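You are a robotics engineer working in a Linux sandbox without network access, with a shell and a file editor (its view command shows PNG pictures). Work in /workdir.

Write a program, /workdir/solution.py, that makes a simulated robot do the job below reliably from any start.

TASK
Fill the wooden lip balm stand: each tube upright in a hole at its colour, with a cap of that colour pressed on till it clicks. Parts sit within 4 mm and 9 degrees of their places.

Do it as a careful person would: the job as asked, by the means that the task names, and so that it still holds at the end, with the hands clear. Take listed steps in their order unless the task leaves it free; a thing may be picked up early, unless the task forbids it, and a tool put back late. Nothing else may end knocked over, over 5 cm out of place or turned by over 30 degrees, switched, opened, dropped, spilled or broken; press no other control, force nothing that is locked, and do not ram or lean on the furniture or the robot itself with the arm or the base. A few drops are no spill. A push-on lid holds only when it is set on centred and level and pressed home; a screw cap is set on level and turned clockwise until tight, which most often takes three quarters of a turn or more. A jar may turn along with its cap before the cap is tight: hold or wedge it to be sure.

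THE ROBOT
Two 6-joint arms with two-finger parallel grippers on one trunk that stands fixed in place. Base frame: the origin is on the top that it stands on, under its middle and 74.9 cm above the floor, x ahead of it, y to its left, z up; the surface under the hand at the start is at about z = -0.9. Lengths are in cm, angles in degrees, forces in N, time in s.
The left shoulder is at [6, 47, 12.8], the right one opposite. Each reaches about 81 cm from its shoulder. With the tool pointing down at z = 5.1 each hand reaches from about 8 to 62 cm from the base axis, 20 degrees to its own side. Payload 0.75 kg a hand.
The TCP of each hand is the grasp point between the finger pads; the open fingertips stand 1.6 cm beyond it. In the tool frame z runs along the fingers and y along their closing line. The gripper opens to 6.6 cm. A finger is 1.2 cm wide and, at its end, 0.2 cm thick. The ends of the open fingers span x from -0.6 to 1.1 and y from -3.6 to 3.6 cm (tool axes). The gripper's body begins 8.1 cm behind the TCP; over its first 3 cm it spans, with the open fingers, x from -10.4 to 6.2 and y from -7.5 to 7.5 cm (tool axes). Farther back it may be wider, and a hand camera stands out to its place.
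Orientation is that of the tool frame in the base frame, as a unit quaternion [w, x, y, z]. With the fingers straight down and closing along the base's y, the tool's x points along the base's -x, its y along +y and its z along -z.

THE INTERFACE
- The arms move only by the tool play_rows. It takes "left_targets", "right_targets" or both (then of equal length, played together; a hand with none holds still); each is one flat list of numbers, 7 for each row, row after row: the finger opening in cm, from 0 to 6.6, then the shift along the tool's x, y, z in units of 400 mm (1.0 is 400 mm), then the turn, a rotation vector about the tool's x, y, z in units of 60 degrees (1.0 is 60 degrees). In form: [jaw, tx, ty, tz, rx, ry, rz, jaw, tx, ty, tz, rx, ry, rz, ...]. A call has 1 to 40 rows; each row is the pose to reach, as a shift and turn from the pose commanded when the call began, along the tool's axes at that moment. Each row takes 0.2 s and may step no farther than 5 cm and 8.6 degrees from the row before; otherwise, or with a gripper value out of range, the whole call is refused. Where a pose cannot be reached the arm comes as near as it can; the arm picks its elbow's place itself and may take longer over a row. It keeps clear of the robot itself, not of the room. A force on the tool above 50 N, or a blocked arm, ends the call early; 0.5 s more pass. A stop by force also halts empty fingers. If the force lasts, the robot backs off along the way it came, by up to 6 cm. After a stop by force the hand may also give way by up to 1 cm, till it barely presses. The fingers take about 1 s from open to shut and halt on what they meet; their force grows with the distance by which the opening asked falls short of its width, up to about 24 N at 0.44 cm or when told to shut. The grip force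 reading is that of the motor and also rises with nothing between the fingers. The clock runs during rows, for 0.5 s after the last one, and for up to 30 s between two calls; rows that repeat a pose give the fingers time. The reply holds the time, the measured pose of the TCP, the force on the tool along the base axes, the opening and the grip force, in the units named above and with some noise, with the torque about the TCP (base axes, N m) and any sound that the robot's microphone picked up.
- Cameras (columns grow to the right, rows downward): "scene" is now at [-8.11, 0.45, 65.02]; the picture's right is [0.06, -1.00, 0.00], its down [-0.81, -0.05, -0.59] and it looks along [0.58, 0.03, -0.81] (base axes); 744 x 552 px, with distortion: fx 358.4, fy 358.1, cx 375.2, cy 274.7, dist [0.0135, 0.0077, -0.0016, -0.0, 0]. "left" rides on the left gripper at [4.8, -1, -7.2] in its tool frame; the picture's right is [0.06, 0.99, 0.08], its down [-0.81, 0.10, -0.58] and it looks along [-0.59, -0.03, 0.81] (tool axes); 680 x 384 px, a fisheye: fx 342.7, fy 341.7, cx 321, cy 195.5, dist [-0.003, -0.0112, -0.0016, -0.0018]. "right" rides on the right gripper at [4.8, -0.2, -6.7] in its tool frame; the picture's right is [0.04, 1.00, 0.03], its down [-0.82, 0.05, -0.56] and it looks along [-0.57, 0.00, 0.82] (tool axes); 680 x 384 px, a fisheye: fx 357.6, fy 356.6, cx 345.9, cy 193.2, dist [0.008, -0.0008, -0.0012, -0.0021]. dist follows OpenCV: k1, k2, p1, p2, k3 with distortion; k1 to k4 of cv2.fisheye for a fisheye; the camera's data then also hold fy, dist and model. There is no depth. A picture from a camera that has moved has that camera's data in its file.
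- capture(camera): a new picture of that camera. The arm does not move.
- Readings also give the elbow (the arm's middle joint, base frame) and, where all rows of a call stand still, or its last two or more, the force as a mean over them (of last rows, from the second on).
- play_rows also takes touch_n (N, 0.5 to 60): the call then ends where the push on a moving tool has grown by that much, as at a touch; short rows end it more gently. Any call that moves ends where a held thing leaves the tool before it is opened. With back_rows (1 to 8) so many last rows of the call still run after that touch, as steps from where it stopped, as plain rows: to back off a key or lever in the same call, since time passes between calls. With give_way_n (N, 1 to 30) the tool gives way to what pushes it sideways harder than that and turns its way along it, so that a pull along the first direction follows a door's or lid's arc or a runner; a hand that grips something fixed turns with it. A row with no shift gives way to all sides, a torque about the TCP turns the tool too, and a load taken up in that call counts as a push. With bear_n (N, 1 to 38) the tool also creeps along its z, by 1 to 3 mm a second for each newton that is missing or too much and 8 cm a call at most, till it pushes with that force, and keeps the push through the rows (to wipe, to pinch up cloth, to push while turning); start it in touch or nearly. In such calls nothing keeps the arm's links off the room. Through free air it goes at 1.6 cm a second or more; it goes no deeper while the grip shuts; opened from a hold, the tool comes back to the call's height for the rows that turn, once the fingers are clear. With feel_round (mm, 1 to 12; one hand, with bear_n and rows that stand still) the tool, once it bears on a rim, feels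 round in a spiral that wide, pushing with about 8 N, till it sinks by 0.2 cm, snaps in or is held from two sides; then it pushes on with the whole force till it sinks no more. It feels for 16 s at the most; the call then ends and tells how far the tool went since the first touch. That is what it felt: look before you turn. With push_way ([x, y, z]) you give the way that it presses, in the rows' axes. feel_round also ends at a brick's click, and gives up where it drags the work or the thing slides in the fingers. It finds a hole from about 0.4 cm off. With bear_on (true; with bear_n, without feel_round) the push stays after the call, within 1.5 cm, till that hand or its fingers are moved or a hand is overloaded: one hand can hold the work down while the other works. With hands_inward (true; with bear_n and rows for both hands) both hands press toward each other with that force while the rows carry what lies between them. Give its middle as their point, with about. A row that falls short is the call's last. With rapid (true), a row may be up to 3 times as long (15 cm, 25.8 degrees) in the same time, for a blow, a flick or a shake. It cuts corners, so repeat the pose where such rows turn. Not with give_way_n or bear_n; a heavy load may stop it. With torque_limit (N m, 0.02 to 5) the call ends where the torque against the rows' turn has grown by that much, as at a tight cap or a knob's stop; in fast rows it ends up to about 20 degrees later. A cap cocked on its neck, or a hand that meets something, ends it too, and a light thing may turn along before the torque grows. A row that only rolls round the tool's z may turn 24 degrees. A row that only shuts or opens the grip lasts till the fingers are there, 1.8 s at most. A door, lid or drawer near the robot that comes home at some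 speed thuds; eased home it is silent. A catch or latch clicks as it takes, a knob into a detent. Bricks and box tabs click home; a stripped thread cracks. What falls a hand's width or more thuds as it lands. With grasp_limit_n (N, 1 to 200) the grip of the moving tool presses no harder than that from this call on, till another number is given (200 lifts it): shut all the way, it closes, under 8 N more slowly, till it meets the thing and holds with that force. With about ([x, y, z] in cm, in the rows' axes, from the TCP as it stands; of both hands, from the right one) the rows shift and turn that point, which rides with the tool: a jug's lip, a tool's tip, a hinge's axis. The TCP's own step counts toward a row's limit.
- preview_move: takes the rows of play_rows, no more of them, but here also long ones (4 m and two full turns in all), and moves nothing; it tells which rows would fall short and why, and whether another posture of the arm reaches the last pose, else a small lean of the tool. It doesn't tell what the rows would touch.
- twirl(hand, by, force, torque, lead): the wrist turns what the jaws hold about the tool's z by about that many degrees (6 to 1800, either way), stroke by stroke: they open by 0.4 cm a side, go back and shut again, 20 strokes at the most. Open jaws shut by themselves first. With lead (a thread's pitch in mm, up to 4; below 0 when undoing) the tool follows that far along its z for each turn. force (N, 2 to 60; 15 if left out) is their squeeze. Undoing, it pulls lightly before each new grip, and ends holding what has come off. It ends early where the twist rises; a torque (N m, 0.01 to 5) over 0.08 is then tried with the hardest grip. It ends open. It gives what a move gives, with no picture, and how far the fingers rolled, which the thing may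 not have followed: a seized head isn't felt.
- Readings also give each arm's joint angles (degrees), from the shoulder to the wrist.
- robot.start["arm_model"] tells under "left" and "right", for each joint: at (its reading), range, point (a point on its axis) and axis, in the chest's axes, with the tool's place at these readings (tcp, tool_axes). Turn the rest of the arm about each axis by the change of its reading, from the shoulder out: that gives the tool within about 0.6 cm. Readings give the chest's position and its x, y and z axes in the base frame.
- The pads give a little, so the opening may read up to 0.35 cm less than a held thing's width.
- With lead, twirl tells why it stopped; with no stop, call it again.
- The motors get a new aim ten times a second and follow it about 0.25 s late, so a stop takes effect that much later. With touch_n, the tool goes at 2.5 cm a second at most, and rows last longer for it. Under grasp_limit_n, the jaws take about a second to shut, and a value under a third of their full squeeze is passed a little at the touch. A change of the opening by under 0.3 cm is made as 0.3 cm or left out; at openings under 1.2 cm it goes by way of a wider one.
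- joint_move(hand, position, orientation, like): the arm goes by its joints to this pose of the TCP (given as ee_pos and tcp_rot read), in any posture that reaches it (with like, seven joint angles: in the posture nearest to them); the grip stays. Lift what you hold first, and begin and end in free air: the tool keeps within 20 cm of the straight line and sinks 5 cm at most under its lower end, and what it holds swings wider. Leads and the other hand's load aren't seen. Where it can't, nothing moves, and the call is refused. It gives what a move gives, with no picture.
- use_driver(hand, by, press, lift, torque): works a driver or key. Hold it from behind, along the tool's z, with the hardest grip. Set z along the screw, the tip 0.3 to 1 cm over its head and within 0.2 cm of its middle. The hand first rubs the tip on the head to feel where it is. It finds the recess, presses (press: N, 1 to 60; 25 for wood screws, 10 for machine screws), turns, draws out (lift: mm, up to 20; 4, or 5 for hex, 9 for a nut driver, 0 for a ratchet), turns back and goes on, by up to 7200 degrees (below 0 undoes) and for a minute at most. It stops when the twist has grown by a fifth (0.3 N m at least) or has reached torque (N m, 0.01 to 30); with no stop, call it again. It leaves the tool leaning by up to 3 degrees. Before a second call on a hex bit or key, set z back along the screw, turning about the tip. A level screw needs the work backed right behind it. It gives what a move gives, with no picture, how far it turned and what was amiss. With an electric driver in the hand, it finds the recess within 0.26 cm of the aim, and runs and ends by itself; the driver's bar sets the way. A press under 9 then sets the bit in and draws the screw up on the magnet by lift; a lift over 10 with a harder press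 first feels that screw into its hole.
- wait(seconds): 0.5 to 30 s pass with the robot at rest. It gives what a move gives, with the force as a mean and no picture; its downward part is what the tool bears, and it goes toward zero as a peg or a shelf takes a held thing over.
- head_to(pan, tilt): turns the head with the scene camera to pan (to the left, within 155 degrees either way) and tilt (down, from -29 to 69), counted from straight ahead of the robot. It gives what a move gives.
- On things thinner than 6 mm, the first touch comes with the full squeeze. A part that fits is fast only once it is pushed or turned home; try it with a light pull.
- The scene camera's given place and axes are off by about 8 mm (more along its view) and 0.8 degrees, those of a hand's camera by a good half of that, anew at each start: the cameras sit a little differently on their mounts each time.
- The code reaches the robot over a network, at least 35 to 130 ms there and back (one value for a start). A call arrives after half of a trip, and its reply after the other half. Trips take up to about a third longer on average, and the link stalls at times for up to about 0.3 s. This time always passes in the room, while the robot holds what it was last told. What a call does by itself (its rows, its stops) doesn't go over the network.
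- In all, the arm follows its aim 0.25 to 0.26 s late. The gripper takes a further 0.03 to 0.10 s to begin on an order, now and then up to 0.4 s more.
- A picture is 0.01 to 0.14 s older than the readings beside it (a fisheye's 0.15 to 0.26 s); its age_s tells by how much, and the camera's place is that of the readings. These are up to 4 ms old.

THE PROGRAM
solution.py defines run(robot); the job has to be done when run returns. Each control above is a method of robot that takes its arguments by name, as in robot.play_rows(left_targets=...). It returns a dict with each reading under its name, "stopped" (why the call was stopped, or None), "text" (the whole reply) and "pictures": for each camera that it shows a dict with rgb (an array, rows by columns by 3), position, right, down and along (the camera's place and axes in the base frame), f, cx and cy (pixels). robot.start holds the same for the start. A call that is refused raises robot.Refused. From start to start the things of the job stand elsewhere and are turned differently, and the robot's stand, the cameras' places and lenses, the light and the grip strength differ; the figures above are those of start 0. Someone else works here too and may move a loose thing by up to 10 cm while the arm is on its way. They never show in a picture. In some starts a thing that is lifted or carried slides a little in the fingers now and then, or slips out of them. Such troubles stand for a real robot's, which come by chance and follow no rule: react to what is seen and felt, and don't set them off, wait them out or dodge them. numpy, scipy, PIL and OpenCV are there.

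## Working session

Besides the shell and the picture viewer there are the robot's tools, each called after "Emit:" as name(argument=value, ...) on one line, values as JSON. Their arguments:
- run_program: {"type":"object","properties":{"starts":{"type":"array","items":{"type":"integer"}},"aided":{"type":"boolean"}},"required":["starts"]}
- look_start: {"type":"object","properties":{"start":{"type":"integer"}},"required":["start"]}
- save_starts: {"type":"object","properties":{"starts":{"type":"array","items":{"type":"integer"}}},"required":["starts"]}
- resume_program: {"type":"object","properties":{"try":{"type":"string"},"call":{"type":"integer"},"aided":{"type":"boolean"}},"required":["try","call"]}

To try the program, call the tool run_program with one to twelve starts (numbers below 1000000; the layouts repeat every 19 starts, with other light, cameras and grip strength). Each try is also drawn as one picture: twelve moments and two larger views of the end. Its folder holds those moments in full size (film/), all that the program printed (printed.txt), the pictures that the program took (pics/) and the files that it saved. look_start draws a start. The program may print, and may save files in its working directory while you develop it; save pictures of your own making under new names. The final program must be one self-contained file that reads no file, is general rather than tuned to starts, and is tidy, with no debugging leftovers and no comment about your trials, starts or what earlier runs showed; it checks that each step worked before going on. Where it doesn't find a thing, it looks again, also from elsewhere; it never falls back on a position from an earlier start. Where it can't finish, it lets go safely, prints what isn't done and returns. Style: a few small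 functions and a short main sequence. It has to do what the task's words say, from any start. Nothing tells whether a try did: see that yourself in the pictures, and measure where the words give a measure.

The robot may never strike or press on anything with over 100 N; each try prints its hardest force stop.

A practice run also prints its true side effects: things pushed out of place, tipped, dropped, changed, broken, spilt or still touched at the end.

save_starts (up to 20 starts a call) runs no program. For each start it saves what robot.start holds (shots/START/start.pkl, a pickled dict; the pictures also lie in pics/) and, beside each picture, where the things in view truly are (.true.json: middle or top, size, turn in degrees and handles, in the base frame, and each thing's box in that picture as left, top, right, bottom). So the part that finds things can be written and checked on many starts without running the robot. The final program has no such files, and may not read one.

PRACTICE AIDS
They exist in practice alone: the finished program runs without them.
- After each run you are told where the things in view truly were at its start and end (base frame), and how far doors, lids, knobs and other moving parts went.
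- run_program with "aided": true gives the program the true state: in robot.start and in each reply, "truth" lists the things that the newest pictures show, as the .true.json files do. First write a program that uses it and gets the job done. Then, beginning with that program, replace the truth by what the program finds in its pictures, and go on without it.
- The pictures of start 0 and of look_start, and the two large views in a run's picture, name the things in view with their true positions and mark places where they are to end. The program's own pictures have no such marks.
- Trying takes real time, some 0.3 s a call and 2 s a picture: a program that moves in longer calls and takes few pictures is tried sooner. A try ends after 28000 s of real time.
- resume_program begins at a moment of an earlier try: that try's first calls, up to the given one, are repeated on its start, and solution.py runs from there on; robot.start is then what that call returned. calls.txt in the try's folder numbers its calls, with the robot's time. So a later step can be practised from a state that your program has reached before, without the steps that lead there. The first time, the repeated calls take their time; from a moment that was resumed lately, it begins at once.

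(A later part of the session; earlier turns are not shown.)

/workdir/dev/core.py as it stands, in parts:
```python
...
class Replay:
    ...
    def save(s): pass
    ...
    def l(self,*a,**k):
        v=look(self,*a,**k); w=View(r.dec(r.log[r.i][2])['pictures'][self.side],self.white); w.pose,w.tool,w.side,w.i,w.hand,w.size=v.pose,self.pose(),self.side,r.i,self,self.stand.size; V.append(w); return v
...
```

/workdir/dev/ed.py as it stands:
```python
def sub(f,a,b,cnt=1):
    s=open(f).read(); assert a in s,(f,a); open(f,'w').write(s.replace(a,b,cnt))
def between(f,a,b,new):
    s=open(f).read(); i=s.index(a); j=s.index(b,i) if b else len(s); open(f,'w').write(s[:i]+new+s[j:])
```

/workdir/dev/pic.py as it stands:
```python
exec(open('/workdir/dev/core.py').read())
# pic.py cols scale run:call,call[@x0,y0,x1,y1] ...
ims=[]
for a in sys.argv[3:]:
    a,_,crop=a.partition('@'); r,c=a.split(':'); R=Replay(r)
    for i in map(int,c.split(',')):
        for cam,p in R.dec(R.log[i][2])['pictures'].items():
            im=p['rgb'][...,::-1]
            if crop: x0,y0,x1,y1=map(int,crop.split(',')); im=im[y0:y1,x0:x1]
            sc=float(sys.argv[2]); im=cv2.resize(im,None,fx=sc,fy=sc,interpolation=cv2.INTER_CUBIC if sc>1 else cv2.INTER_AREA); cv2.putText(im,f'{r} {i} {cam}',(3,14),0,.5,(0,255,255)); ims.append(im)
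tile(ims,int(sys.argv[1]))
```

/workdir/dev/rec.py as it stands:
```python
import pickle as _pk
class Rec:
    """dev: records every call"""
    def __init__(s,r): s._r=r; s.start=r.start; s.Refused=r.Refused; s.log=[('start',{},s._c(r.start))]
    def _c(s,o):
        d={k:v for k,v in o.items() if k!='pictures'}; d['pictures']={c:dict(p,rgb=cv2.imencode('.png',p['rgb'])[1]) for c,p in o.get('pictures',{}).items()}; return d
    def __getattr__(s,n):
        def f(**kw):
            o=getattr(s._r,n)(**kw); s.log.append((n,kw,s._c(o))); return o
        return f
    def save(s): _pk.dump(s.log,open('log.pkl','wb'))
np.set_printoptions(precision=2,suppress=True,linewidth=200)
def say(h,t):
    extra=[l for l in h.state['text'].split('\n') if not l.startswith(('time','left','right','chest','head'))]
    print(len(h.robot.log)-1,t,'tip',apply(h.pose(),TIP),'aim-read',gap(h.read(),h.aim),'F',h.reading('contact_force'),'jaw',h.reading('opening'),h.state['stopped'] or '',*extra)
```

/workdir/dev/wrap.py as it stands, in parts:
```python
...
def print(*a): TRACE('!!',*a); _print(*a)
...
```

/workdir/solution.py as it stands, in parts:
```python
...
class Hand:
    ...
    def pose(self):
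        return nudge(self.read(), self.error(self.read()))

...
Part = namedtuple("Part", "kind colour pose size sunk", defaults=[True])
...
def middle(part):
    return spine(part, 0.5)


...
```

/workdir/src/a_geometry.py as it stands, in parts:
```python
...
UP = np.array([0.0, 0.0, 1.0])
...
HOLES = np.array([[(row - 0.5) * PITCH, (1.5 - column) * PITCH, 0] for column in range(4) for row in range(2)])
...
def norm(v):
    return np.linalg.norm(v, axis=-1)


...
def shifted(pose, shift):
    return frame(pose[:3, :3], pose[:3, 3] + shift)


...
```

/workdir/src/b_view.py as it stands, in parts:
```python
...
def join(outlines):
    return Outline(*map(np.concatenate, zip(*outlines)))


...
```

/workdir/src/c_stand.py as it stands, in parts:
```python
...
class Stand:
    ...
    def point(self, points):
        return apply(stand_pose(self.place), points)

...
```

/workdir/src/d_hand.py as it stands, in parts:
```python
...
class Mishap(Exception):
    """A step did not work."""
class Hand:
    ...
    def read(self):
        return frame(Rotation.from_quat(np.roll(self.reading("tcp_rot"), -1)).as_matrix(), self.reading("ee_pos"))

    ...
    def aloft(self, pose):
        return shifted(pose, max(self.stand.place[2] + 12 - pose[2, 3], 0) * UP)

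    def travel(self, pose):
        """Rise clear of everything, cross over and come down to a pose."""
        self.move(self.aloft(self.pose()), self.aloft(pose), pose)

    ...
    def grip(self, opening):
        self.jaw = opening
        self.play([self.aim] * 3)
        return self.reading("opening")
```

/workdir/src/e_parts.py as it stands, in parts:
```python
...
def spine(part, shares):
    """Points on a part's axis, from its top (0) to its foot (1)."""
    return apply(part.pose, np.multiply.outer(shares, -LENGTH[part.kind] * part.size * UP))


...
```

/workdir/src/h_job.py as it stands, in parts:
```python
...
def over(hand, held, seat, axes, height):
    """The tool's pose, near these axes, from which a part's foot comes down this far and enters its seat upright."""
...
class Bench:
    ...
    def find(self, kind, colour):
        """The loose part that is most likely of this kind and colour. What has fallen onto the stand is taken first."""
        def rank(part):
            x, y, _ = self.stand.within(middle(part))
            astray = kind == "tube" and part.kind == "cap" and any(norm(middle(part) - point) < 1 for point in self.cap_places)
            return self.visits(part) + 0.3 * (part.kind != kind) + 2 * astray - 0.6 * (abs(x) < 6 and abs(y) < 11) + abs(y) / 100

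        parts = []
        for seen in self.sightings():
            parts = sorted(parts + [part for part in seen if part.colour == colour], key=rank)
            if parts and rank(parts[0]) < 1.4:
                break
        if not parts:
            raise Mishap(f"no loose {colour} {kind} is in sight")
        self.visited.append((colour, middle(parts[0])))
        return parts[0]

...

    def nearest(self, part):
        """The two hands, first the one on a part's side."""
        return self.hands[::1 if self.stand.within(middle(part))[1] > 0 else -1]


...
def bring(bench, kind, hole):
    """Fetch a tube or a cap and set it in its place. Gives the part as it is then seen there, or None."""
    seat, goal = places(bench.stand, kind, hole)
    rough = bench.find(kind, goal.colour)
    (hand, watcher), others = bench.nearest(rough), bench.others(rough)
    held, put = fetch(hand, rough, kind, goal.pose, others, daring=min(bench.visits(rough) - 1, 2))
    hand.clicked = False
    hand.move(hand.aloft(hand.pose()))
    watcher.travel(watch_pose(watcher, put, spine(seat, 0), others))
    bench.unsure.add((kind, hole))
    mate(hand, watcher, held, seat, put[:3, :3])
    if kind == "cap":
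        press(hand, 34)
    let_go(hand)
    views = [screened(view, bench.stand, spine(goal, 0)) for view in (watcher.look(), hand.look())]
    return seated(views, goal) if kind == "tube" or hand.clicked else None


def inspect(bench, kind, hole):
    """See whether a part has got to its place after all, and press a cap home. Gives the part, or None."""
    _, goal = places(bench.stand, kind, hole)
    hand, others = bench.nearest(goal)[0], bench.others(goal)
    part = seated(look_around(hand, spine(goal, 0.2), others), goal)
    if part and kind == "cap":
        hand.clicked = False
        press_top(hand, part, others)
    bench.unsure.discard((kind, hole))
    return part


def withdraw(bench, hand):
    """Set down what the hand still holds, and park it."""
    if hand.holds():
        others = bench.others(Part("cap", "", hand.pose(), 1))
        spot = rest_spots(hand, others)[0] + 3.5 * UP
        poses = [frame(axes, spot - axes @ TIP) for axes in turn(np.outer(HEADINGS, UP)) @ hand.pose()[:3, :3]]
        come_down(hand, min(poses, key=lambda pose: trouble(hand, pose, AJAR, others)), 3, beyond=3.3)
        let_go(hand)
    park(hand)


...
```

View /workdir/runs/012_start21/film.png

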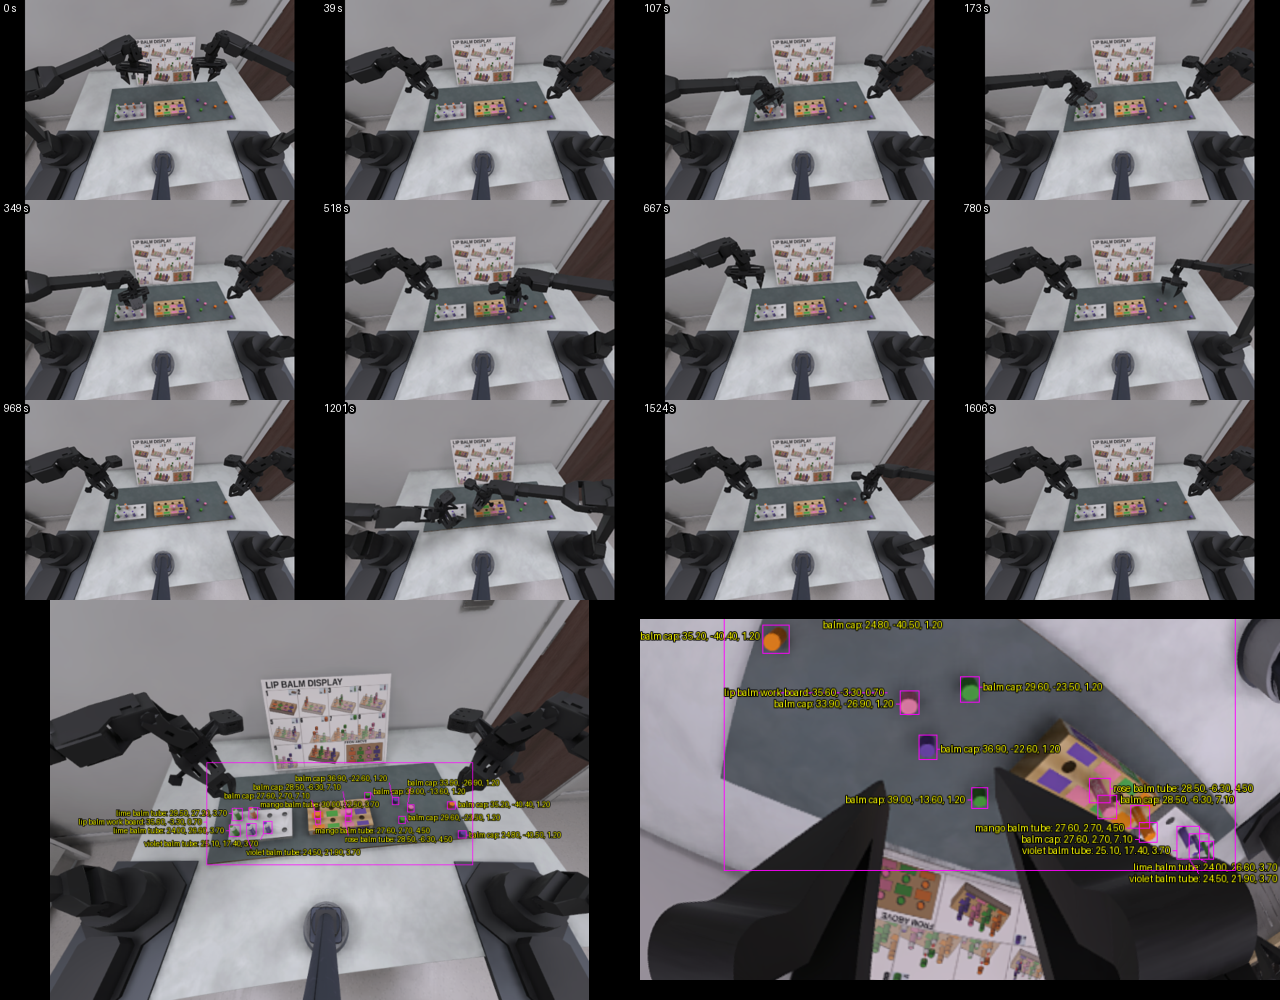

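```bash
cd /workdir && cat > dev/sum.py <<'EOF'
import sys,glob,re,numpy as np
np.set_printoptions(precision=2,suppress=True,linewidth=200)
num=lambda s:[float(x) for x in re.findall(r'-?\d+\.?\d*(?:e[-+]?\d+)?',s)]
for f in sorted(glob.glob(f'/workdir/runs/{sys.argv[1]}_start*/trace.txt')):
    L=[l.rstrip() for l in open(f)]; W=lambda k:[l for l in L if l.split()[1:2]==[k]]
    ev=[l for l in L if re.search(r'!! .*[^X]$|roll|stalled|other',l) and 'All eight' not in l]
    rec=[num(l)[-1] for l in W('recognise')]; cl=[num(l)[-1] for l in W('close')]; se=np.array([num(l)[1:6]+num(l)[-1:] for l in W('seated')]); si=np.array([num(l)[1:] for l in W('sight')]); gr=np.array([num(l)[1:] for l in W('gripped')])
    pr=[int(a.split()[2])*(1 if 'True' in a else -1) for a,b in zip(L,L[1:]) if ' press ' in a and ' press ' not in b]
    print(f.split('/')[-2],'calls',L[-1].split()[0],'edges',min(num(l)[1] for l in W('edges')),'rec',min(rec),'close',min(cl),'gripy',abs(gr[:,2]).max(),'sight',si[:,-6:].min(0),'seated',abs(se[:,:5]).max(0),se[:,5].min(),'press',pr)
    for e in ev[:int(sys.argv[2]) if len(sys.argv)>2 else 12]: print('     ',e[:110])
EOF
python3 dev/sum.py 012; cat > dev/rows.py <<'EOF'
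exec(open('/workdir/dev/core.py').read())
r=Replay(sys.argv[1])
for i in range(int(sys.argv[2]),int(sys.argv[3])+1):
    n,kw,o=r.log[i]
    if n!='play_rows': print(i,n,kw); continue
    s=list(kw)[0].split('_')[0]; rows=np.reshape(kw[s+'_targets'],(-1,7))
    print(i,s[0],len(rows),np.array(o[s+'_ee_pos']),'F',np.array(o[s+'_contact_force']),'q',np.array(o[s+'_joint angles'])[[0,1,3,4,5,6]],o[s+'_opening'],o['stopped'] or '',*re.findall('heard.*',o['text']))
EOF
python3 dev/rows.py 012_start21 68 88
```

```text
012_start0 calls 524 edges 301.0 rec 0.71 close 0.69 gripy 0.17 sight [0.5  0.4  0.3  0.56 0.79 0.46] seated [0.09 0.09 0.07 0.27 0.58] 0.84 press [10, 18, 14]
012_start20 calls 694 edges 324.0 rec 0.71 close 0.78 gripy 0.15 sight [0.4  0.32 0.   0.73 0.81 0.55] seated [0.09 0.12 0.07 0.53 0.62] 0.86 press [22, 22, 22]
012_start21 calls 794 edges 319.0 rec 0.75 close 0.8 gripy 0.17 sight [0.5  0.42 0.53 0.77 0.82 0.62] seated [0.15 0.08 0.04 0.3  0.86] 0.85 press [30, 26]
      88 !! tube 1: the fingers are blocked
      324 !! tube 6: that is no tube
      336 !! tube 6: that is no tube
      360 !! tube 6: that is no tube
      393 !! tube 6: that is no tube
      426 !! tube 6: that is no tube
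      464 roll [ 0. -1.  0.] -0.4833633358760237
012_start22 calls 659 edges 313.0 rec 0.77 close 0.61 gripy 0.19 sight [0.52 0.42 0.   0.67 0.85 0.48] seated [0.06 0.12 0.08 0.39 0.65] 0.87 press [26, 22, 26]
      128 stalled [ 0.14 -0.13  0.08] [-2.1  1.5  3.8]
012_start23 calls 693 edges 320.0 rec 0.71 close 0.65 gripy 0.15 sight [0.35 0.43 0.   0.42 0.81 0.43] seated [0.11 0.12 0.09 0.69 0.44] 0.85 press [30, 30, 26]
012_start24 calls 616 edges 314.0 rec 0.75 close 0.57 gripy 0.18 sight [0.46 0.4  0.   0.63 0.81 0.42] seated [0.15 0.09 0.05 0.26 1.34] 0.68 press [26, 26, 22]
68 l 31 [27.53 20.49  5.61] F [ 0.1 -0.5  1.4] q [ 65.   -5.5 148.1 -97.2  24.9 -23.6] 3.18 
69 capture {'camera': 'left'}
70 l 1 [27.68 20.45  5.77] F [-1.1  0.  -0.3] q [ 65.   -5.5 148.1 -98.4  25.3 -24. ] 3.19 
71 l 1 [27.67 20.3   5.84] F [ 0.3  0.7 -1. ] q [ 64.9  -5.5 148.1 -99.6  25.  -24.8] 3.19 
72 l 1 [27.87 20.05  6.15] F [ 0.3 -0.3  0.2] q [  64.9   -5.5  148.1 -102.5   25.4  -23.7] 3.19 
73 l 1 [27.8  20.06  6.19] F [-1.6 -0.2  3.8] q [  64.9   -5.6  148.1 -101.8   25.1  -23.5] 3.17 
74 l 1 [27.85 20.14  6.18] F [-0.1 -0.5  3.2] q [  64.9   -5.6  148.1 -101.4   25.4  -23.4] 3.17 
75 l 1 [27.73 20.15  6.08] F [-0.6 -0.7 -0.7] q [  64.9   -5.7  148.1 -100.9   25.   -23.4] 3.19 
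76 l 1 [27.72 20.13  6.08] F [0.  0.  0.4] q [  64.9   -5.7  148.1 -100.9   24.9  -23.5] 3.19 
77 l 1 [27.8  20.1   6.15] F [0.7 0.6 0. ] q [  64.8   -5.7  148.1 -101.4   25.1  -23.5] 3.19 
78 l 1 [27.88 20.13  6.19] F [ 0. -1.  2.] q [  64.7   -5.7  148.1 -101.7   25.2  -22.9] 3.18 
79 l 1 [27.85 20.18  6.13] F [ 0.4 -0.8 -0.4] q [  64.8   -5.7  148.1 -101.1   25.2  -23. ] 3.19 
80 l 1 [27.76 20.22  6.02] F [-0.8  0.3 -0.1] q [  64.7   -5.7  148.1 -100.2   24.9  -23.7] 3.19 
81 l 1 [27.73 20.2   6.02] F [ 0.  -0.4 -0.6] q [  64.7   -5.7  148.1 -100.3   24.7  -24.1] 3.19 
82 l 1 [27.77 19.97  6.14] F [-0.4 -1.   0.9] q [  64.7   -5.7  148.1 -102.1   24.7  -23.3] 3.19 
83 l 1 [27.84 20.28  6.08] F [-0.6  0.  -0.6] q [  64.7   -5.7  148.1 -100.4   25.2  -23.6] 3.19 
84 l 1 [27.82 20.12  6.13] F [ 1.5 -0.6 -0.1] q [  64.8   -5.7  148.1 -101.3   25.   -23.8] 3.19 
85 l 1 [27.79 20.2   6.06] F [ 0.  -0.3  0.5] q [  64.8   -5.7  148.1 -100.5   24.9  -23.8] 3.19 
86 l 1 [27.81 20.16  6.11] F [ 0.9 -0.3 -0.6] q [  64.8   -5.7  148.1 -101.    24.9  -23.9] 3.19 
87 l 1 [27.63 20.4   5.59] F [0.4 0.6 0.4] q [ 64.7  -5.2 148.1 -98.9  24.5 -24.1] 3.19 
88 l 1 [27.67 20.29  5.3 ] F [-1.6  0.6  6.8] q [  64.7   -4.4  148.  -100.    24.7  -23.5] 3.15 
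```

```bash
cd /workdir && python3 dev/pic.py 2 1 012_start21:69,63,65,67 && cat > dev/e11.py <<'EOF'

# dev harness: whole job with drops over the gap / the stand, failed matings and weak presses
_main=run; _mate=mate; _press=press
def run(robot):
    global mate,press
    rng=np.random.default_rng(int(abs(robot.start['left_ee_pos'][0])*1000)); used=set(); weak=[0]
    ev={('tube',h):e for h,e in zip(rng.permutation(8),['gap','gap','stand','stand','fail'])}
    ev.update({('cap',h):e for h,e in zip(rng.permutation(8),['stand','stand','seat','fail','weak','weak'])})
    def press(hand,most): _press(hand,6 if weak[0] and most<40 else most)
    def mate(hand,watcher,held,seat,axes):
        st=hand.stand; key=(held.kind,norm((st.point(HOLES)-spine(seat,0))[:,:2]).argmin()); e=ev.pop(key,None); weak[0]=e=='weak'; TRACE('event',e)
        if e=='fail': hand.travel(over(hand,held,seat,axes,1.7)); raise Mishap('X')
        if e in (None,'weak'): return _mate(hand,watcher,held,seat,axes)
        T=over(hand,held,seat,axes,1.0)
        if e!='seat':
            p=st.point([rng.uniform(-3,4),rng.uniform(11.3,14) if e=='gap' else rng.uniform(-8,8),0])-spine(seat,0); T=shifted(hand.aloft(shifted(T,p*[1,1,0])),-(1 if held.kind=='tube' else 3)*UP)
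        hand.travel(T); hand.grip(3); raise Mishap('X')
    _main(robot)
EOF
cat > dev/wrap.py <<'EOF'

_run=run; _R=[None]; _T=[]
def TRACE(*a): _T.append(' '.join(str(x) for x in (len(_R[0].log)-1 if not hasattr(type(_R[0]),'dec') else _R[0].i,)+a))
_print=print
def print(*a):
    TRACE('!!',*a)
    if not str(a[0]).endswith('X') and (sum('!!' in t and not t.endswith('X') for t in _T)<7 or 'done' in a[0] or 'All' in a[0]): _print(*a)
def run(robot):
    robot=_R[0]=Rec(robot); np.random.seed(0)
    try: _run(robot)
    finally:
        if not hasattr(type(robot),'dec'): open('trace.txt','w').write('\n'.join(_T)+'\n')
        robot.save()
EOF
du -sh runs runs/012_start21/*; df -h /workdir | tail -1
```

```text
2.9G	runs
/dev/vda        252G  4.4G   77G   6% /
```

View /workdir/v/a.png

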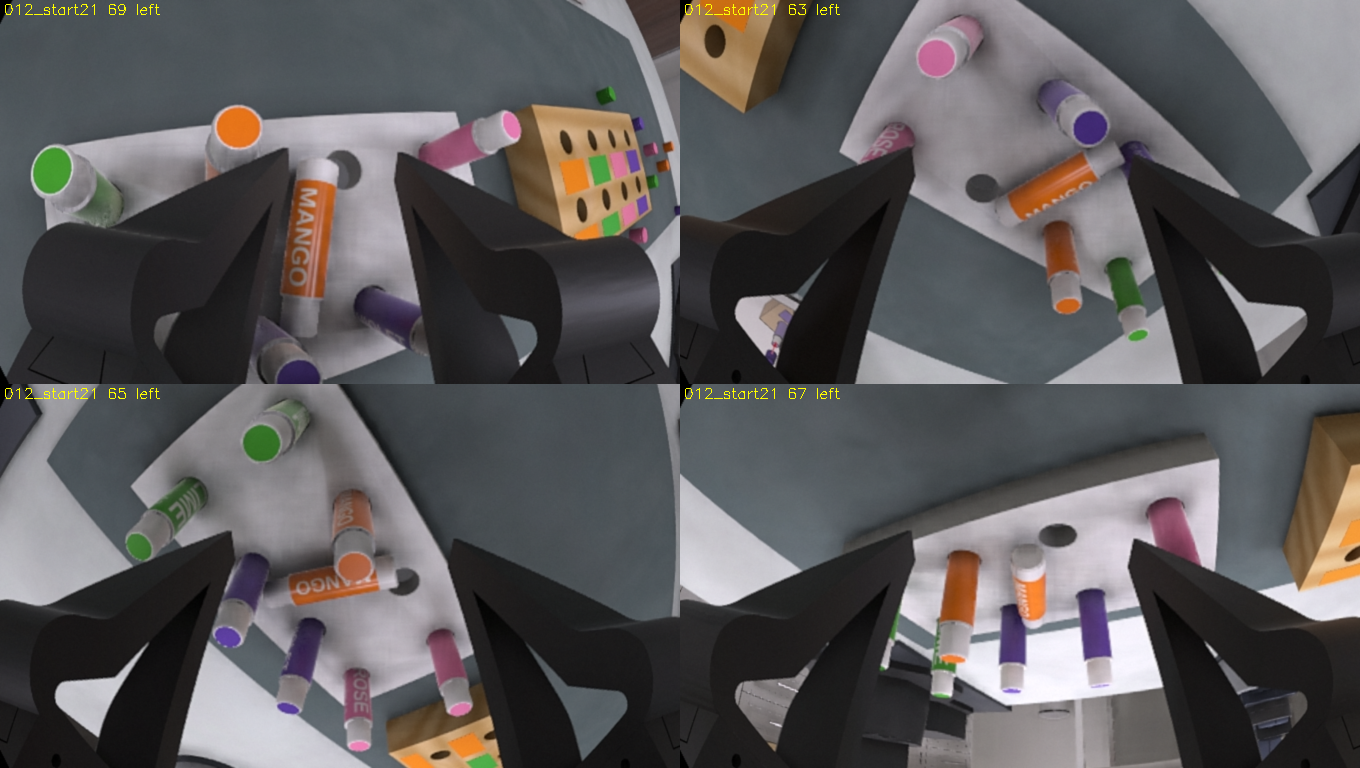

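```bash
cd /workdir && cat > /tmp/ed6.py <<'EOF'
exec(open('dev/ed.py').read())
f='src/h_job.py'
between(f,'        self.visited.append((colour, middle(parts[0])))','    def nearest','''        point = middle(parts[0])
        self.visited.append((colour, point))
        # A fallen tube may have been spotted as several caps.
        self.loose = [part for part in self.loose if part.colour != colour
                      or norm(middle(part) - point) > (3.5 if (kind, part.kind) == ("tube", "cap") else 1)]
        return parts[0]

    def others(self):
        """Points along the axes of all parts but the one last found."""
        return np.reshape([spine(part, np.linspace(0.08, 0.9, 7) if part.kind == "tube" else np.full(7, 0.35))
                           for part in self.loose + list(self.stand.parts.values())], (-1, 3))

''')
sub(f,'bench.others(rough)','bench.others()'); sub(f,'bench.others(goal)','bench.others()'); sub(f,'bench.others(Part("cap", "", hand.pose(), 1))','bench.others()')
EOF
python3 /tmp/ed6.py; cat src/*.py dev/e11.py dev/rec.py dev/wrap.py > solution.py; python3 -c "exec(open('solution.py').read())"
```

```text
(no output)
```

Emit:
run_program(starts=[38,39,40,41,42,43,25,26,44,45], aided=true)

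```text
start 38: the program ran to its end; ended at 4700 s after 2237 calls; force stops 0; side effects: lb cap2 was dropped, not set down; picture: runs/013_start38/film.png
truly, at the start (base frame, cm): rose balm tube middle [28.1, 17.1, 3.5], turned 14.0 degrees; rose balm tube middle [32.7, 27.3, 3.5], turned 150.0 degrees; violet balm tube middle [27.5, 21.8, 3.5], turned 28.0 degrees; violet balm tube middle [26.9, 26.6, 3.5], turned 140.0 degrees; lime balm tube middle [33.8, 17.8, 3.5], turned 111.0 degrees; lime balm tube middle [33.2, 22.5, 3.5], turned -63.0 degrees; mango balm tube middle [26.3, 31.4, 3.5], turned -19.0 degrees; mango balm tube middle [32.1, 32.1, 3.5], turned 175.0 degrees; balm cap middle [42.5, -11.2, 0.9], turned 94.0 degrees; balm cap middle [27.8, -20.5, 0.9], turned -136.0 degrees; balm cap middle [39.8, -24.9, 0.9], turned 77.0 degrees; balm cap middle [39.2, -18.3, 0.9], turned -162.0 degrees; balm cap middle [37.9, -33.8, 0.9], turned 51.0 degrees; balm cap middle [41.0, -29.2, 0.9], turned 141.0 degrees; balm cap middle [34.4, -25.7, 0.9], turned -36.0 degrees; balm cap middle [26.0, -11.7, 0.9], turned -66.0 degrees
truly, at the end (base frame, cm): rose balm tube middle [35.3, 6.6, 4.3], turned -60.0 degrees; rose balm tube middle [30.8, 6.0, 4.3], turned 175.0 degrees; violet balm tube middle [31.3, 1.5, 4.3], turned 68.0 degrees; violet balm tube middle [35.8, 2.0, 4.3], turned 77.0 degrees; lime balm tube middle [31.8, -3.0, 4.3], turned 39.0 degrees; lime balm tube middle [36.3, -2.6, 4.3], turned -142.0 degrees; mango balm tube middle [32.3, -7.7, 4.3], turned 26.0 degrees; mango balm tube middle [36.8, -7.2, 4.3], turned -62.0 degrees; balm cap middle [30.8, 6.0, 7.1], turned 41.0 degrees; balm cap middle [35.3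, 6.6, 7.1], turned -175.0 degrees; balm cap middle [31.3, 1.5, 7.1], turned 155.0 degrees; balm cap middle [32.4, -1.2, 4.2], turned 56.0 degrees; balm cap middle [31.8, -3.0, 7.1], turned 147.0 degrees; balm cap middle [36.3, -2.6, 7.1], turned -9.0 degrees; balm cap middle [34.1, -1.5, 4.2], turned -71.0 degrees; balm cap middle [32.3, -7.7, 7.1], turned -19.0 degrees
cap 4: no loose violet cap is in sight
cap 4: no loose violet cap is in sight
cap 4: no loose violet cap is in sight
cap 4: no loose violet cap is in sight
cap 4: no loose violet cap is in sight
cap 8: the part cannot be made out
Not done: cap 4, cap 8

start 39: the program ran to its end; ended at 3189 s after 1736 calls; force stops 0; side effects: none; picture: runs/013_start39/film.png
truly, at the start (base frame, cm): rose balm tube middle [30.6, 27.5, 3.6], turned -160.0 degrees; rose balm tube middle [36.3, 27.2, 3.6], turned -43.0 degrees; violet balm tube middle [36.0, 22.4, 3.6], turned -123.0 degrees; violet balm tube middle [30.3, 22.8, 3.6], turned -73.0 degrees; lime balm tube middle [35.8, 17.6, 3.6], turned -49.0 degrees; lime balm tube middle [35.5, 12.9, 3.6], turned 114.0 degrees; mango balm tube middle [30.0, 18.0, 3.6], turned -75.0 degrees; mango balm tube middle [29.7, 13.2, 3.6], turned 20.0 degrees; balm cap middle [31.1, -33.8, 1.0], turned -19.0 degrees; balm cap middle [31.7, -37.0, 1.0], turned -120.0 degrees; balm cap middle [28.0, -27.2, 1.0], turned 36.0 degrees; balm cap middle [25.0, -36.6, 1.0], turned 137.0 degrees; balm cap middle [25.1, -16.3, 1.0], turned 120.0 degrees; balm cap middle [35.1, -25.5, 1.0], turned 163.0 degrees; balm cap middle [24.7, -23.3, 1.0], turned -66.0 degrees; balm cap middle [37.9, -20.5, 1.0], turned 118.0 degrees
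truly, at the end (base frame, cm): rose balm tube middle [34.8, 1.9, 4.4], turned -157.0 degrees; rose balm tube middle [30.2, 2.2, 4.4], turned -22.0 degrees; violet balm tube middle [30.0, -2.3, 4.4], turned -111.0 degrees; violet balm tube middle [34.5, -2.6, 4.4], turned 117.0 degrees; lime balm tube middle [34.2, -7.2, 4.4], turned 45.0 degrees; lime balm tube middle [29.7, -6.9, 4.4], turned 41.0 degrees; mango balm tube middle [34.0, -11.8, 4.4], turned -41.0 degrees; mango balm tube middle [29.4, -11.6, 4.4], turned 88.0 degrees; balm cap middle [30.2, 2.2, 7.1], turned -52.0 degrees; balm cap middle [34.8, 1.9, 7.1], turned -139.0 degrees; balm cap middle [30.0, -2.3, 7.1], turned -12.0 degrees; balm cap middle [34.5, -2.6, 7.1], turned -94.0 degrees; balm cap middle [29.7, -6.9, 7.1], turned 36.0 degrees; balm cap middle [34.2, -7.2, 7.1], turned -129.0 degrees; balm cap middle [29.4, -11.6, 7.1], turned -115.0 degrees; balm cap middle [34.0, -11.8, 7.1], turned -126.0 degrees
tube 8: the part is gone
tube 8: that is no tube
tube 8: the part is gone
tube 8: the part cannot be made out
tube 8: the part cannot be made out
tube 8: that is no tube
All eight tubes are in the stand and capped.

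start 40: the program ran to its end; ended at 4771 s after 2338 calls; force stops 0; side effects: none; picture: runs/013_start40/film.png
truly, at the start (base frame, cm): mango balm tube middle [30.5, 18.0, 3.7], turned -10.0 degrees; mango balm tube middle [30.0, 22.6, 3.7], turned -178.0 degrees; lime balm tube middle [24.0, 26.6, 3.7], turned 83.0 degrees; lime balm tube middle [29.5, 27.2, 3.7], turned 71.0 degrees; rose balm tube middle [31.0, 13.4, 3.7], turned -49.0 degrees; rose balm tube middle [25.5, 12.8, 3.7], turned 143.0 degrees; violet balm tube middle [25.0, 17.4, 3.7], turned -149.0 degrees; violet balm tube middle [24.5, 22.0, 3.7], turned -113.0 degrees; balm cap middle [31.9, -32.7, 1.2], turned -67.0 degrees; balm cap middle [35.2, -40.4, 1.2], turned -122.0 degrees; balm cap middle [29.6, -23.5, 1.2], turned 134.0 degrees; balm cap middle [39.0, -13.6, 1.2], turned -89.0 degrees; balm cap middle [24.0, -15.0, 1.2], turned -48.0 degrees; balm cap middle [33.9, -26.9, 1.2], turned -142.0 degrees; balm cap middle [24.8, -40.5, 1.2], turned 141.0 degrees; balm cap middle [36.9, -22.6, 1.2], turned 103.0 degrees
truly, at the end (base frame, cm): mango balm tube middle [27.8, 2.2, 4.5], turned 31.0 degrees; mango balm tube middle [32.2, 2.8, 4.5], turned 176.0 degrees; lime balm tube middle [31.6, 8.5, 1.1], turned 94.0 degrees; lime balm tube middle [28.4, -2.2, 4.5], turned -10.0 degrees; rose balm tube middle [28.9, -6.6, 4.5], turned -29.0 degrees; rose balm tube middle [33.2, -6.1, 4.5], turned 79.0 degrees; violet balm tube middle [29.3, -11.0, 4.5], turned 142.0 degrees; violet balm tube middle [33.7, -10.4, 4.5], turned -99.0 degrees; balm cap middle [27.8, 2.2, 7.1], turned 33.0 degrees; balm cap middle [32.2, 2.8, 7.1], turned 107.0 degrees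; balm cap middle [28.4, -2.2, 7.1], turned 74.0 degrees; balm cap middle [39.0, -13.6, 1.2], turned -88.0 degrees; balm cap middle [28.9, -6.6, 7.1], turned -94.0 degrees; balm cap middle [33.2, -6.1, 7.1], turned -43.0 degrees; balm cap middle [33.7, -10.4, 7.1], turned 74.0 degrees; balm cap middle [29.3, -11.0, 7.1], turned -97.0 degrees
tube 4: the arm falls short
tube 4: that is no tube
tube 4: the fingers are blocked
tube 4: that is no tube
tube 4: that is no tube
tube 4: that is no tube
Not done: tube 4, cap 4

start 41: the program ran to its end; ended at 4605 s after 2254 calls; force stops 0; side effects: none; picture: runs/013_start41/film.png
truly, at the start (base frame, cm): rose balm tube middle [34.5, 31.1, 3.9], turned 121.0 degrees; rose balm tube middle [28.7, 26.4, 3.9], turned -56.0 degrees; violet balm tube middle [28.8, 36.0, 3.9], turned -78.0 degrees; violet balm tube middle [28.6, 21.6, 3.9], turned 34.0 degrees; lime balm tube middle [34.4, 21.5, 3.9], turned 32.0 degrees; lime balm tube middle [34.6, 35.9, 3.9], turned 12.0 degrees; mango balm tube middle [34.4, 26.3, 3.9], turned -172.0 degrees; mango balm tube middle [28.7, 31.2, 3.9], turned -91.0 degrees; balm cap middle [22.8, -11.7, 1.3], turned -125.0 degrees; balm cap middle [31.1, -25.1, 1.3], turned -102.0 degrees; balm cap middle [22.2, -20.9, 1.3], turned -53.0 degrees; balm cap middle [20.9, -17.7, 1.3], turned -174.0 degrees; balm cap middle [31.2, -28.2, 1.3], turned -170.0 degrees; balm cap middle [34.0, -19.3, 1.3], turned 141.0 degrees; balm cap middle [22.6, -34.2, 1.3], turned 144.0 degrees; balm cap middle [38.7, -14.0, 1.3], turned 50.0 degrees
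truly, at the end (base frame, cm): rose balm tube middle [34.2, 10.7, 4.7], turned 129.0 degrees; rose balm tube middle [29.5, 10.7, 4.7], turned -20.0 degrees; violet balm tube middle [29.5, 6.1, 4.7], turned -47.0 degrees; violet balm tube middle [34.0, 6.0, 4.7], turned 101.0 degrees; lime balm tube middle [33.9, 1.4, 4.7], turned -169.0 degrees; lime balm tube middle [29.2, 1.5, 4.7], turned -101.0 degrees; mango balm tube middle [33.9, -3.2, 4.7], turned -134.0 degrees; mango balm tube middle [29.3, -3.1, 4.7], turned -66.0 degrees; balm cap middle [29.5, 10.7, 7.4], turned -178.0 degrees; balm cap middle [34.2, 10.7, 7.4], turned -136.0 degrees; balm cap middle [34.0, 6.0, 7.4], turned -100.0 degrees; balm cap middle [29.5, 6.1, 7.4], turned 24.0 degrees; balm cap middle [29.2, 1.5, 7.4], turned -89.0 degrees; balm cap middle [32.2, 0.7, 4.5], turned 92.0 degrees; balm cap middle [29.3, -3.1, 7.4], turned 65.0 degrees; balm cap middle [33.9, -3.2, 7.4], turned -18.0 degrees
tube 4: the fingers are blocked
tube 4: that is no tube
tube 4: that is no tube
tube 4: that is no tube
tube 8: that is no tube
cap 6: no loose lime cap is in sight
Not done: cap 6

start 42: the program ran to its end; ended at 3741 s after 1864 calls; force stops 0; side effects: lb tube2 was dropped, not set down; picture: runs/013_start42/film.png
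truly, at the start (base frame, cm): mango balm tube middle [32.7, 14.0, 3.6], turned 38.0 degrees; mango balm tube middle [32.6, 28.7, 3.6], turned 119.0 degrees; violet balm tube middle [32.7, 18.9, 3.6], turned 121.0 degrees; violet balm tube middle [32.6, 23.8, 3.6], turned -151.0 degrees; rose balm tube middle [26.9, 14.0, 3.6], turned -119.0 degrees; rose balm tube middle [26.8, 18.9, 3.6], turned 83.0 degrees; lime balm tube middle [26.7, 28.6, 3.6], turned 80.0 degrees; lime balm tube middle [26.7, 23.7, 3.6], turned -143.0 degrees; balm cap middle [33.9, -28.9, 0.9], turned -14.0 degrees; balm cap middle [25.0, -16.8, 0.9], turned 131.0 degrees; balm cap middle [36.0, -20.3, 0.9], turned 157.0 degrees; balm cap middle [31.0, -35.1, 0.9], turned -22.0 degrees; balm cap middle [26.0, -34.2, 0.9], turned -44.0 degrees; balm cap middle [31.2, -39.7, 0.9], turned -54.0 degrees; balm cap middle [24.6, -27.3, 0.9], turned 176.0 degrees; balm cap middle [40.4, -24.3, 0.9], turned -37.0 degrees
truly, at the end (base frame, cm): mango balm tube middle [29.9, 9.3, 0.8], turned -115.0 degrees; mango balm tube middle [28.0, 2.9, 4.4], turned 149.0 degrees; violet balm tube middle [28.2, -1.9, 4.4], turned 151.0 degrees; violet balm tube middle [32.9, -1.9, 4.4], turned -134.0 degrees; rose balm tube middle [28.3, -6.5, 4.4], turned -176.0 degrees; rose balm tube middle [32.9, -6.5, 4.4], turned 169.0 degrees; lime balm tube middle [32.9, -11.2, 4.4], turned -24.0 degrees; lime balm tube middle [28.2, -11.3, 4.4], turned 119.0 degrees; balm cap middle [33.9, -28.9, 0.9], turned -14.0 degrees; balm cap middle [28.0, 2.9, 7.2], turned 64.0 degrees; balm cap middle [28.2, -1.9, 7.2], turned -116.0 degrees; balm cap middle [32.9, -1.9, 7.2], turned -10.0 degrees; balm cap middle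 [28.3, -6.5, 7.2], turned 64.0 degrees; balm cap middle [32.9, -6.5, 7.2], turned 89.0 degrees; balm cap middle [28.2, -11.3, 7.2], turned -102.0 degrees; balm cap middle [32.9, -11.2, 7.2], turned -137.0 degrees
tube 2: the fingers are blocked
tube 2: that is no tube
tube 2: the fingers are blocked
tube 6: stopped in row 5 (left hand): the held thing left the tool; the commanded pose is now the measured one
tube 2: that is no tube
tube 2: the fingers are blocked
Not done: tube 2, cap 2

start 43: the program ran to its end; ended at 4857 s after 2230 calls; force stops 0; side effects: none; picture: runs/013_start43/film.png
truly, at the start (base frame, cm): rose balm tube middle [36.4, 23.1, 4.2], turned 157.0 degrees; rose balm tube middle [30.9, 28.5, 4.2], turned 134.0 degrees; violet balm tube middle [36.0, 18.2, 4.2], turned 34.0 degrees; violet balm tube middle [30.5, 23.6, 4.2], turned -128.0 degrees; lime balm tube middle [36.8, 28.0, 4.2], turned 94.0 degrees; lime balm tube middle [37.2, 32.9, 4.2], turned 175.0 degrees; mango balm tube middle [31.3, 33.4, 4.2], turned -12.0 degrees; mango balm tube middle [30.1, 18.6, 4.2], turned -153.0 degrees; balm cap middle [21.6, -11.3, 1.5], turned -66.0 degrees; balm cap middle [33.5, -23.3, 1.5], turned -147.0 degrees; balm cap middle [25.2, -29.3, 1.5], turned -79.0 degrees; balm cap middle [28.3, -37.9, 1.5], turned -68.0 degrees; balm cap middle [31.0, -25.2, 1.5], turned 92.0 degrees; balm cap middle [17.0, -21.9, 0.6], turned 131.0 degrees; balm cap middle [16.0, -30.4, 0.6], turned 149.0 degrees; balm cap middle [32.6, -18.0, 1.5], turned -93.0 degrees
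truly, at the end (base frame, cm): rose balm tube middle [35.0, 7.1, 5.0], turned -48.0 degrees; rose balm tube middle [30.4, 7.6, 5.0], turned 169.0 degrees; violet balm tube middle [29.9, 2.8, 5.0], turned 41.0 degrees; violet balm tube middle [34.7, 2.4, 5.0], turned -68.0 degrees; lime balm tube middle [29.5, -2.0, 5.0], turned 114.0 degrees; lime balm tube middle [34.3, -2.2, 5.0], turned 175.0 degrees; mango balm tube middle [29.3, -6.5, 5.0], turned -120.0 degrees; mango balm tube middle [31.0, -6.7, 4.7], turned -177.0 degrees; balm cap middle [30.4, 7.6, 7.9], turned -18.0 degrees; balm cap middle [35.0, 7.1, 7.9], turned -132.0 degrees; balm cap middle [34.7, 2.4, 7.9], turned -21.0 degrees; balm cap middle [29.9, 2.8, 7.9], turned 45.0 degrees; balm cap middle [34.3, -2.2, 7.9], turned -134.0 degrees; balm cap middle [29.5, -2.0, 7.9], turned -165.0 degrees; balm cap middle [16.0, -30.4, 0.6], turned 149.0 degrees; balm cap middle [29.3, -6.5, 7.9], turned 136.0 degrees
tube 8: that is no tube
tube 8: that is no tube
tube 8: that is no tube
tube 8: that is no tube
tube 8: that is no tube
tube 8: that is no tube
Not done: tube 8, cap 8

start 25: the program ran to its end; ended at 5435 s after 2472 calls; force stops 0; side effects: none; picture: runs/013_start25/film.png
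truly, at the start (base frame, cm): mango balm tube middle [21.8, 26.0, 4.4], turned -107.0 degrees; mango balm tube middle [21.5, 31.0, 4.4], turned 96.0 degrees; rose balm tube middle [27.8, 26.3, 4.4], turned -74.0 degrees; rose balm tube middle [27.5, 31.3, 4.4], turned 7.0 degrees; violet balm tube middle [22.1, 21.0, 4.4], turned 140.0 degrees; violet balm tube middle [28.3, 16.4, 4.4], turned 2.0 degrees; lime balm tube middle [22.4, 16.0, 4.4], turned -152.0 degrees; lime balm tube middle [28.1, 21.3, 4.4], turned 18.0 degrees; balm cap middle [21.1, -17.8, 1.7], turned -31.0 degrees; balm cap middle [22.2, -30.7, 1.7], turned 174.0 degrees; balm cap middle [26.4, -25.0, 1.7], turned -177.0 degrees; balm cap middle [33.9, -20.4, 1.7], turned -125.0 degrees; balm cap middle [29.9, -15.8, 1.7], turned 150.0 degrees; balm cap middle [30.3, -35.0, 1.7], turned 176.0 degrees; balm cap middle [29.3, -31.0, 1.7], turned 40.0 degrees; balm cap middle [29.4, -22.3, 1.7], turned -71.0 degrees
truly, at the end (base frame, cm): mango balm tube middle [24.1, 4.8, 5.2], turned 165.0 degrees; mango balm tube middle [28.9, 5.1, 5.2], turned 128.0 degrees; rose balm tube middle [24.4, 0.1, 5.2], turned -156.0 degrees; rose balm tube middle [29.2, 0.4, 5.2], turned -96.0 degrees; violet balm tube middle [29.4, -4.5, 5.2], turned -178.0 degrees; violet balm tube middle [24.7, -4.7, 5.2], turned 30.0 degrees; lime balm tube middle [29.7, -9.3, 5.2], turned -90.0 degrees; lime balm tube middle [25.0, -9.7, 5.2], turned -59.0 degrees; balm cap middle [24.1, 4.8, 8.1], turned -88.0 degrees; balm cap middle [28.9, 5.1, 8.1], turned -95.0 degrees; balm cap middle [24.4, 0.1, 8.1], turned -98.0 degrees; balm cap middle [28.3, -3.2, 5.1], turned -123.0 degrees; balm cap middle [30.2, -6.1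, 5.0], turned -63.0 degrees; balm cap middle [24.7, -4.7, 8.1], turned -82.0 degrees; balm cap middle [25.0, -9.7, 8.1], turned 131.0 degrees; balm cap middle [29.7, -9.3, 8.1], turned 44.0 degrees
cap 4: no loose rose cap is in sight
cap 4: the fingers are blocked
cap 4: no loose rose cap is in sight
cap 4: no loose rose cap is in sight
cap 4: the fingers are blocked
cap 6: no loose violet cap is in sight
Not done: cap 4, cap 6

start 26: the program ran to its end; ended at 3723 s after 1800 calls; force stops 0; side effects: lb tube1 on the floor; picture: runs/013_start26/film.png
truly, at the start (base frame, cm): mango balm tube middle [28.5, 15.0, 3.9], turned -13.0 degrees; mango balm tube middle [34.5, 15.3, 3.9], turned 177.0 degrees; lime balm tube middle [28.0, 25.0, 3.9], turned 71.0 degrees; lime balm tube middle [27.8, 29.9, 3.9], turned -152.0 degrees; rose balm tube middle [33.8, 30.2, 3.9], turned -133.0 degrees; rose balm tube middle [28.3, 20.0, 3.9], turned 159.0 degrees; violet balm tube middle [34.3, 20.3, 3.9], turned 164.0 degrees; violet balm tube middle [34.0, 25.3, 3.9], turned 107.0 degrees; balm cap middle [36.3, -20.1, 1.2], turned -127.0 degrees; balm cap middle [25.0, -30.2, 1.2], turned -60.0 degrees; balm cap middle [35.4, -29.9, 1.2], turned -126.0 degrees; balm cap middle [32.0, -40.9, 1.2], turned -66.0 degrees; balm cap middle [37.3, -24.2, 1.2], turned -31.0 degrees; balm cap middle [32.4, -32.3, 1.2], turned 108.0 degrees; balm cap middle [28.1, -25.3, 1.2], turned -14.0 degrees; balm cap middle [30.1, -19.0, 1.2], turned -81.0 degrees
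truly, at the end (base frame, cm): mango balm tube middle [35.2, 3.8, 4.7], turned 25.0 degrees; mango balm tube middle [30.4, 3.6, 4.7], turned -131.0 degrees; lime balm tube middle [30.6, -1.1, 4.7], turned 81.0 degrees; lime balm tube middle [-20.7, 20.1, -73.9], turned 117.0 degrees; rose balm tube middle [35.5, -5.8, 4.7], turned -121.0 degrees; rose balm tube middle [30.8, -5.9, 4.7], turned -19.0 degrees; violet balm tube middle [30.9, -10.7, 4.7], turned 70.0 degrees; violet balm tube middle [35.7, -10.5, 4.7], turned 94.0 degrees; balm cap middle [30.4, 3.6, 7.6], turned -162.0 degrees; balm cap middle [35.2, 3.8, 7.6], turned 25.0 degrees; balm cap middle [30.6, -1.1, 7.6], turned -29.0 degrees; balm cap middle [32.0, -3.8, 4.6], turned -84.0 degrees; balm cap middle [35.5, -5.8, 7.6], turned -150.0 degrees; balm cap middle [30.8, -5.9, 7.6], turned -136.0 degrees; balm cap middle [35.7, -10.5, 7.6], turned 65.0 degrees; balm cap middle [30.9, -10.7, 7.6], turned -127.0 degrees
tube 4: that is no tube
tube 4: that is no tube
tube 4: that is no tube
tube 4: that is no tube
tube 4: that is no tube
tube 4: that is no tube
Not done: tube 4, cap 4

start 44: the program ran to its end; ended at 4449 s after 2264 calls; force stops 0; side effects: none; picture: runs/013_start44/film.png
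truly, at the start (base frame, cm): mango balm tube middle [21.8, 26.0, 4.4], turned -107.0 degrees; mango balm tube middle [21.5, 31.0, 4.4], turned 96.0 degrees; rose balm tube middle [27.8, 26.3, 4.4], turned -74.0 degrees; rose balm tube middle [27.5, 31.3, 4.4], turned 7.0 degrees; violet balm tube middle [22.1, 21.0, 4.4], turned 140.0 degrees; violet balm tube middle [28.3, 16.4, 4.4], turned 2.0 degrees; lime balm tube middle [22.4, 16.0, 4.4], turned -152.0 degrees; lime balm tube middle [28.1, 21.4, 4.4], turned 18.0 degrees; balm cap middle [21.1, -17.8, 1.7], turned -31.0 degrees; balm cap middle [22.2, -30.7, 1.7], turned 174.0 degrees; balm cap middle [26.4, -25.0, 1.7], turned -177.0 degrees; balm cap middle [33.9, -20.4, 1.7], turned -125.0 degrees; balm cap middle [29.9, -15.8, 1.7], turned 150.0 degrees; balm cap middle [30.3, -35.0, 1.7], turned 176.0 degrees; balm cap middle [29.3, -31.0, 1.7], turned 40.0 degrees; balm cap middle [29.4, -22.3, 1.7], turned -71.0 degrees
truly, at the end (base frame, cm): mango balm tube middle [24.1, 4.7, 5.2], turned -157.0 degrees; mango balm tube middle [28.8, 5.1, 5.2], turned 55.0 degrees; rose balm tube middle [24.4, -0.1, 5.2], turned -34.0 degrees; rose balm tube middle [29.3, 0.2, 5.2], turned 14.0 degrees; violet balm tube middle [29.5, -4.5, 5.2], turned 106.0 degrees; violet balm tube middle [24.6, -4.7, 5.2], turned -56.0 degrees; lime balm tube middle [24.9, -9.5, 5.2], turned 140.0 degrees; lime balm tube middle [29.7, -9.2, 5.2], turned -29.0 degrees; balm cap middle [27.5, 2.9, 5.1], turned -2.0 degrees; balm cap middle [24.1, 4.7, 8.1], turned 103.0 degrees; balm cap middle [29.3, 0.2, 8.1], turned -135.0 degrees; balm cap middle [24.4, -0.1, 8.1], turned -164.0 degrees; balm cap middle [29.5, -4.5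, 8.1], turned -167.0 degrees; balm cap middle [24.6, -4.7, 8.1], turned 137.0 degrees; balm cap middle [29.7, -9.2, 8.1], turned -13.0 degrees; balm cap middle [24.9, -9.5, 8.1], turned -18.0 degrees
tube 6: stopped in row 5 (left hand): the held thing left the tool; the commanded pose is now the measured one
tube 8: stopped in row 38 (left hand): the held thing left the tool; the commanded pose is now the measured one
cap 2: no loose mango cap is in sight
cap 2: no loose mango cap is in sight
cap 2: no loose mango cap is in sight
cap 2: no loose mango cap is in sight
Not done: cap 2

start 45: the program ran to its end; ended at 4537 s after 2215 calls; force stops 0; side effects: none; picture: runs/013_start45/film.png
truly, at the start (base frame, cm): mango balm tube middle [28.5, 15.0, 3.9], turned -13.0 degrees; mango balm tube middle [34.5, 15.3, 3.9], turned 177.0 degrees; lime balm tube middle [28.0, 25.0, 3.9], turned 71.0 degrees; lime balm tube middle [27.8, 29.9, 3.9], turned -152.0 degrees; rose balm tube middle [33.8, 30.2, 3.9], turned -133.0 degrees; rose balm tube middle [28.3, 20.0, 3.9], turned 159.0 degrees; violet balm tube middle [34.3, 20.3, 3.9], turned 164.0 degrees; violet balm tube middle [34.0, 25.3, 3.9], turned 107.0 degrees; balm cap middle [36.3, -20.1, 1.2], turned -127.0 degrees; balm cap middle [25.0, -30.2, 1.2], turned -60.0 degrees; balm cap middle [35.4, -29.9, 1.2], turned -126.0 degrees; balm cap middle [32.0, -40.9, 1.2], turned -66.0 degrees; balm cap middle [37.3, -24.2, 1.2], turned -31.0 degrees; balm cap middle [32.4, -32.3, 1.2], turned 108.0 degrees; balm cap middle [28.1, -25.3, 1.2], turned -14.0 degrees; balm cap middle [30.1, -19.0, 1.2], turned -81.0 degrees
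truly, at the end (base frame, cm): mango balm tube middle [30.1, 3.8, 4.7], turned 23.0 degrees; mango balm tube middle [35.0, 4.0, 4.7], turned -168.0 degrees; lime balm tube middle [30.4, -1.0, 4.7], turned 137.0 degrees; lime balm tube middle [35.1, -0.7, 4.7], turned 104.0 degrees; rose balm tube middle [35.5, -5.4, 4.7], turned 129.0 degrees; rose balm tube middle [30.7, -5.7, 4.7], turned 46.0 degrees; violet balm tube middle [30.9, -10.4, 4.7], turned 172.0 degrees; violet balm tube middle [35.6, -10.3, 4.7], turned 78.0 degrees; balm cap middle [35.0, 4.0, 7.6], turned -163.0 degrees; balm cap middle [30.1, 3.8, 7.6], turned -124.0 degrees; balm cap middle [44.7, -20.8, 1.1], turned 41.0 degrees; balm cap middle [30.4, -1.0, 7.6], turned 58.0 degrees; balm cap middle [35.5, -5.4, 7.6], turned 100.0 degrees; balm cap middle [30.7, -5.7, 7.6], turned -159.0 degrees; balm cap middle [35.6, -10.3, 7.6], turned 67.0 degrees; balm cap middle [30.9, -10.4, 7.6], turned -18.0 degrees
tube 6: stopped in row 5 (left hand): the held thing left the tool; the commanded pose is now the measured one
tube 6: stopped in row 5 (left hand): the held thing left the tool; the commanded pose is now the measured one
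cap 1: stopped in row 8 (right hand): the held thing left the tool; the commanded pose is now the measured one
cap 2: stopped in row 6 (right hand): the held thing left the tool; the commanded pose is now the measured one
cap 2: stopped in row 4 (right hand): the held thing left the tool; the commanded pose is now the measured one
cap 3: the part has moved
Not done: cap 4
```

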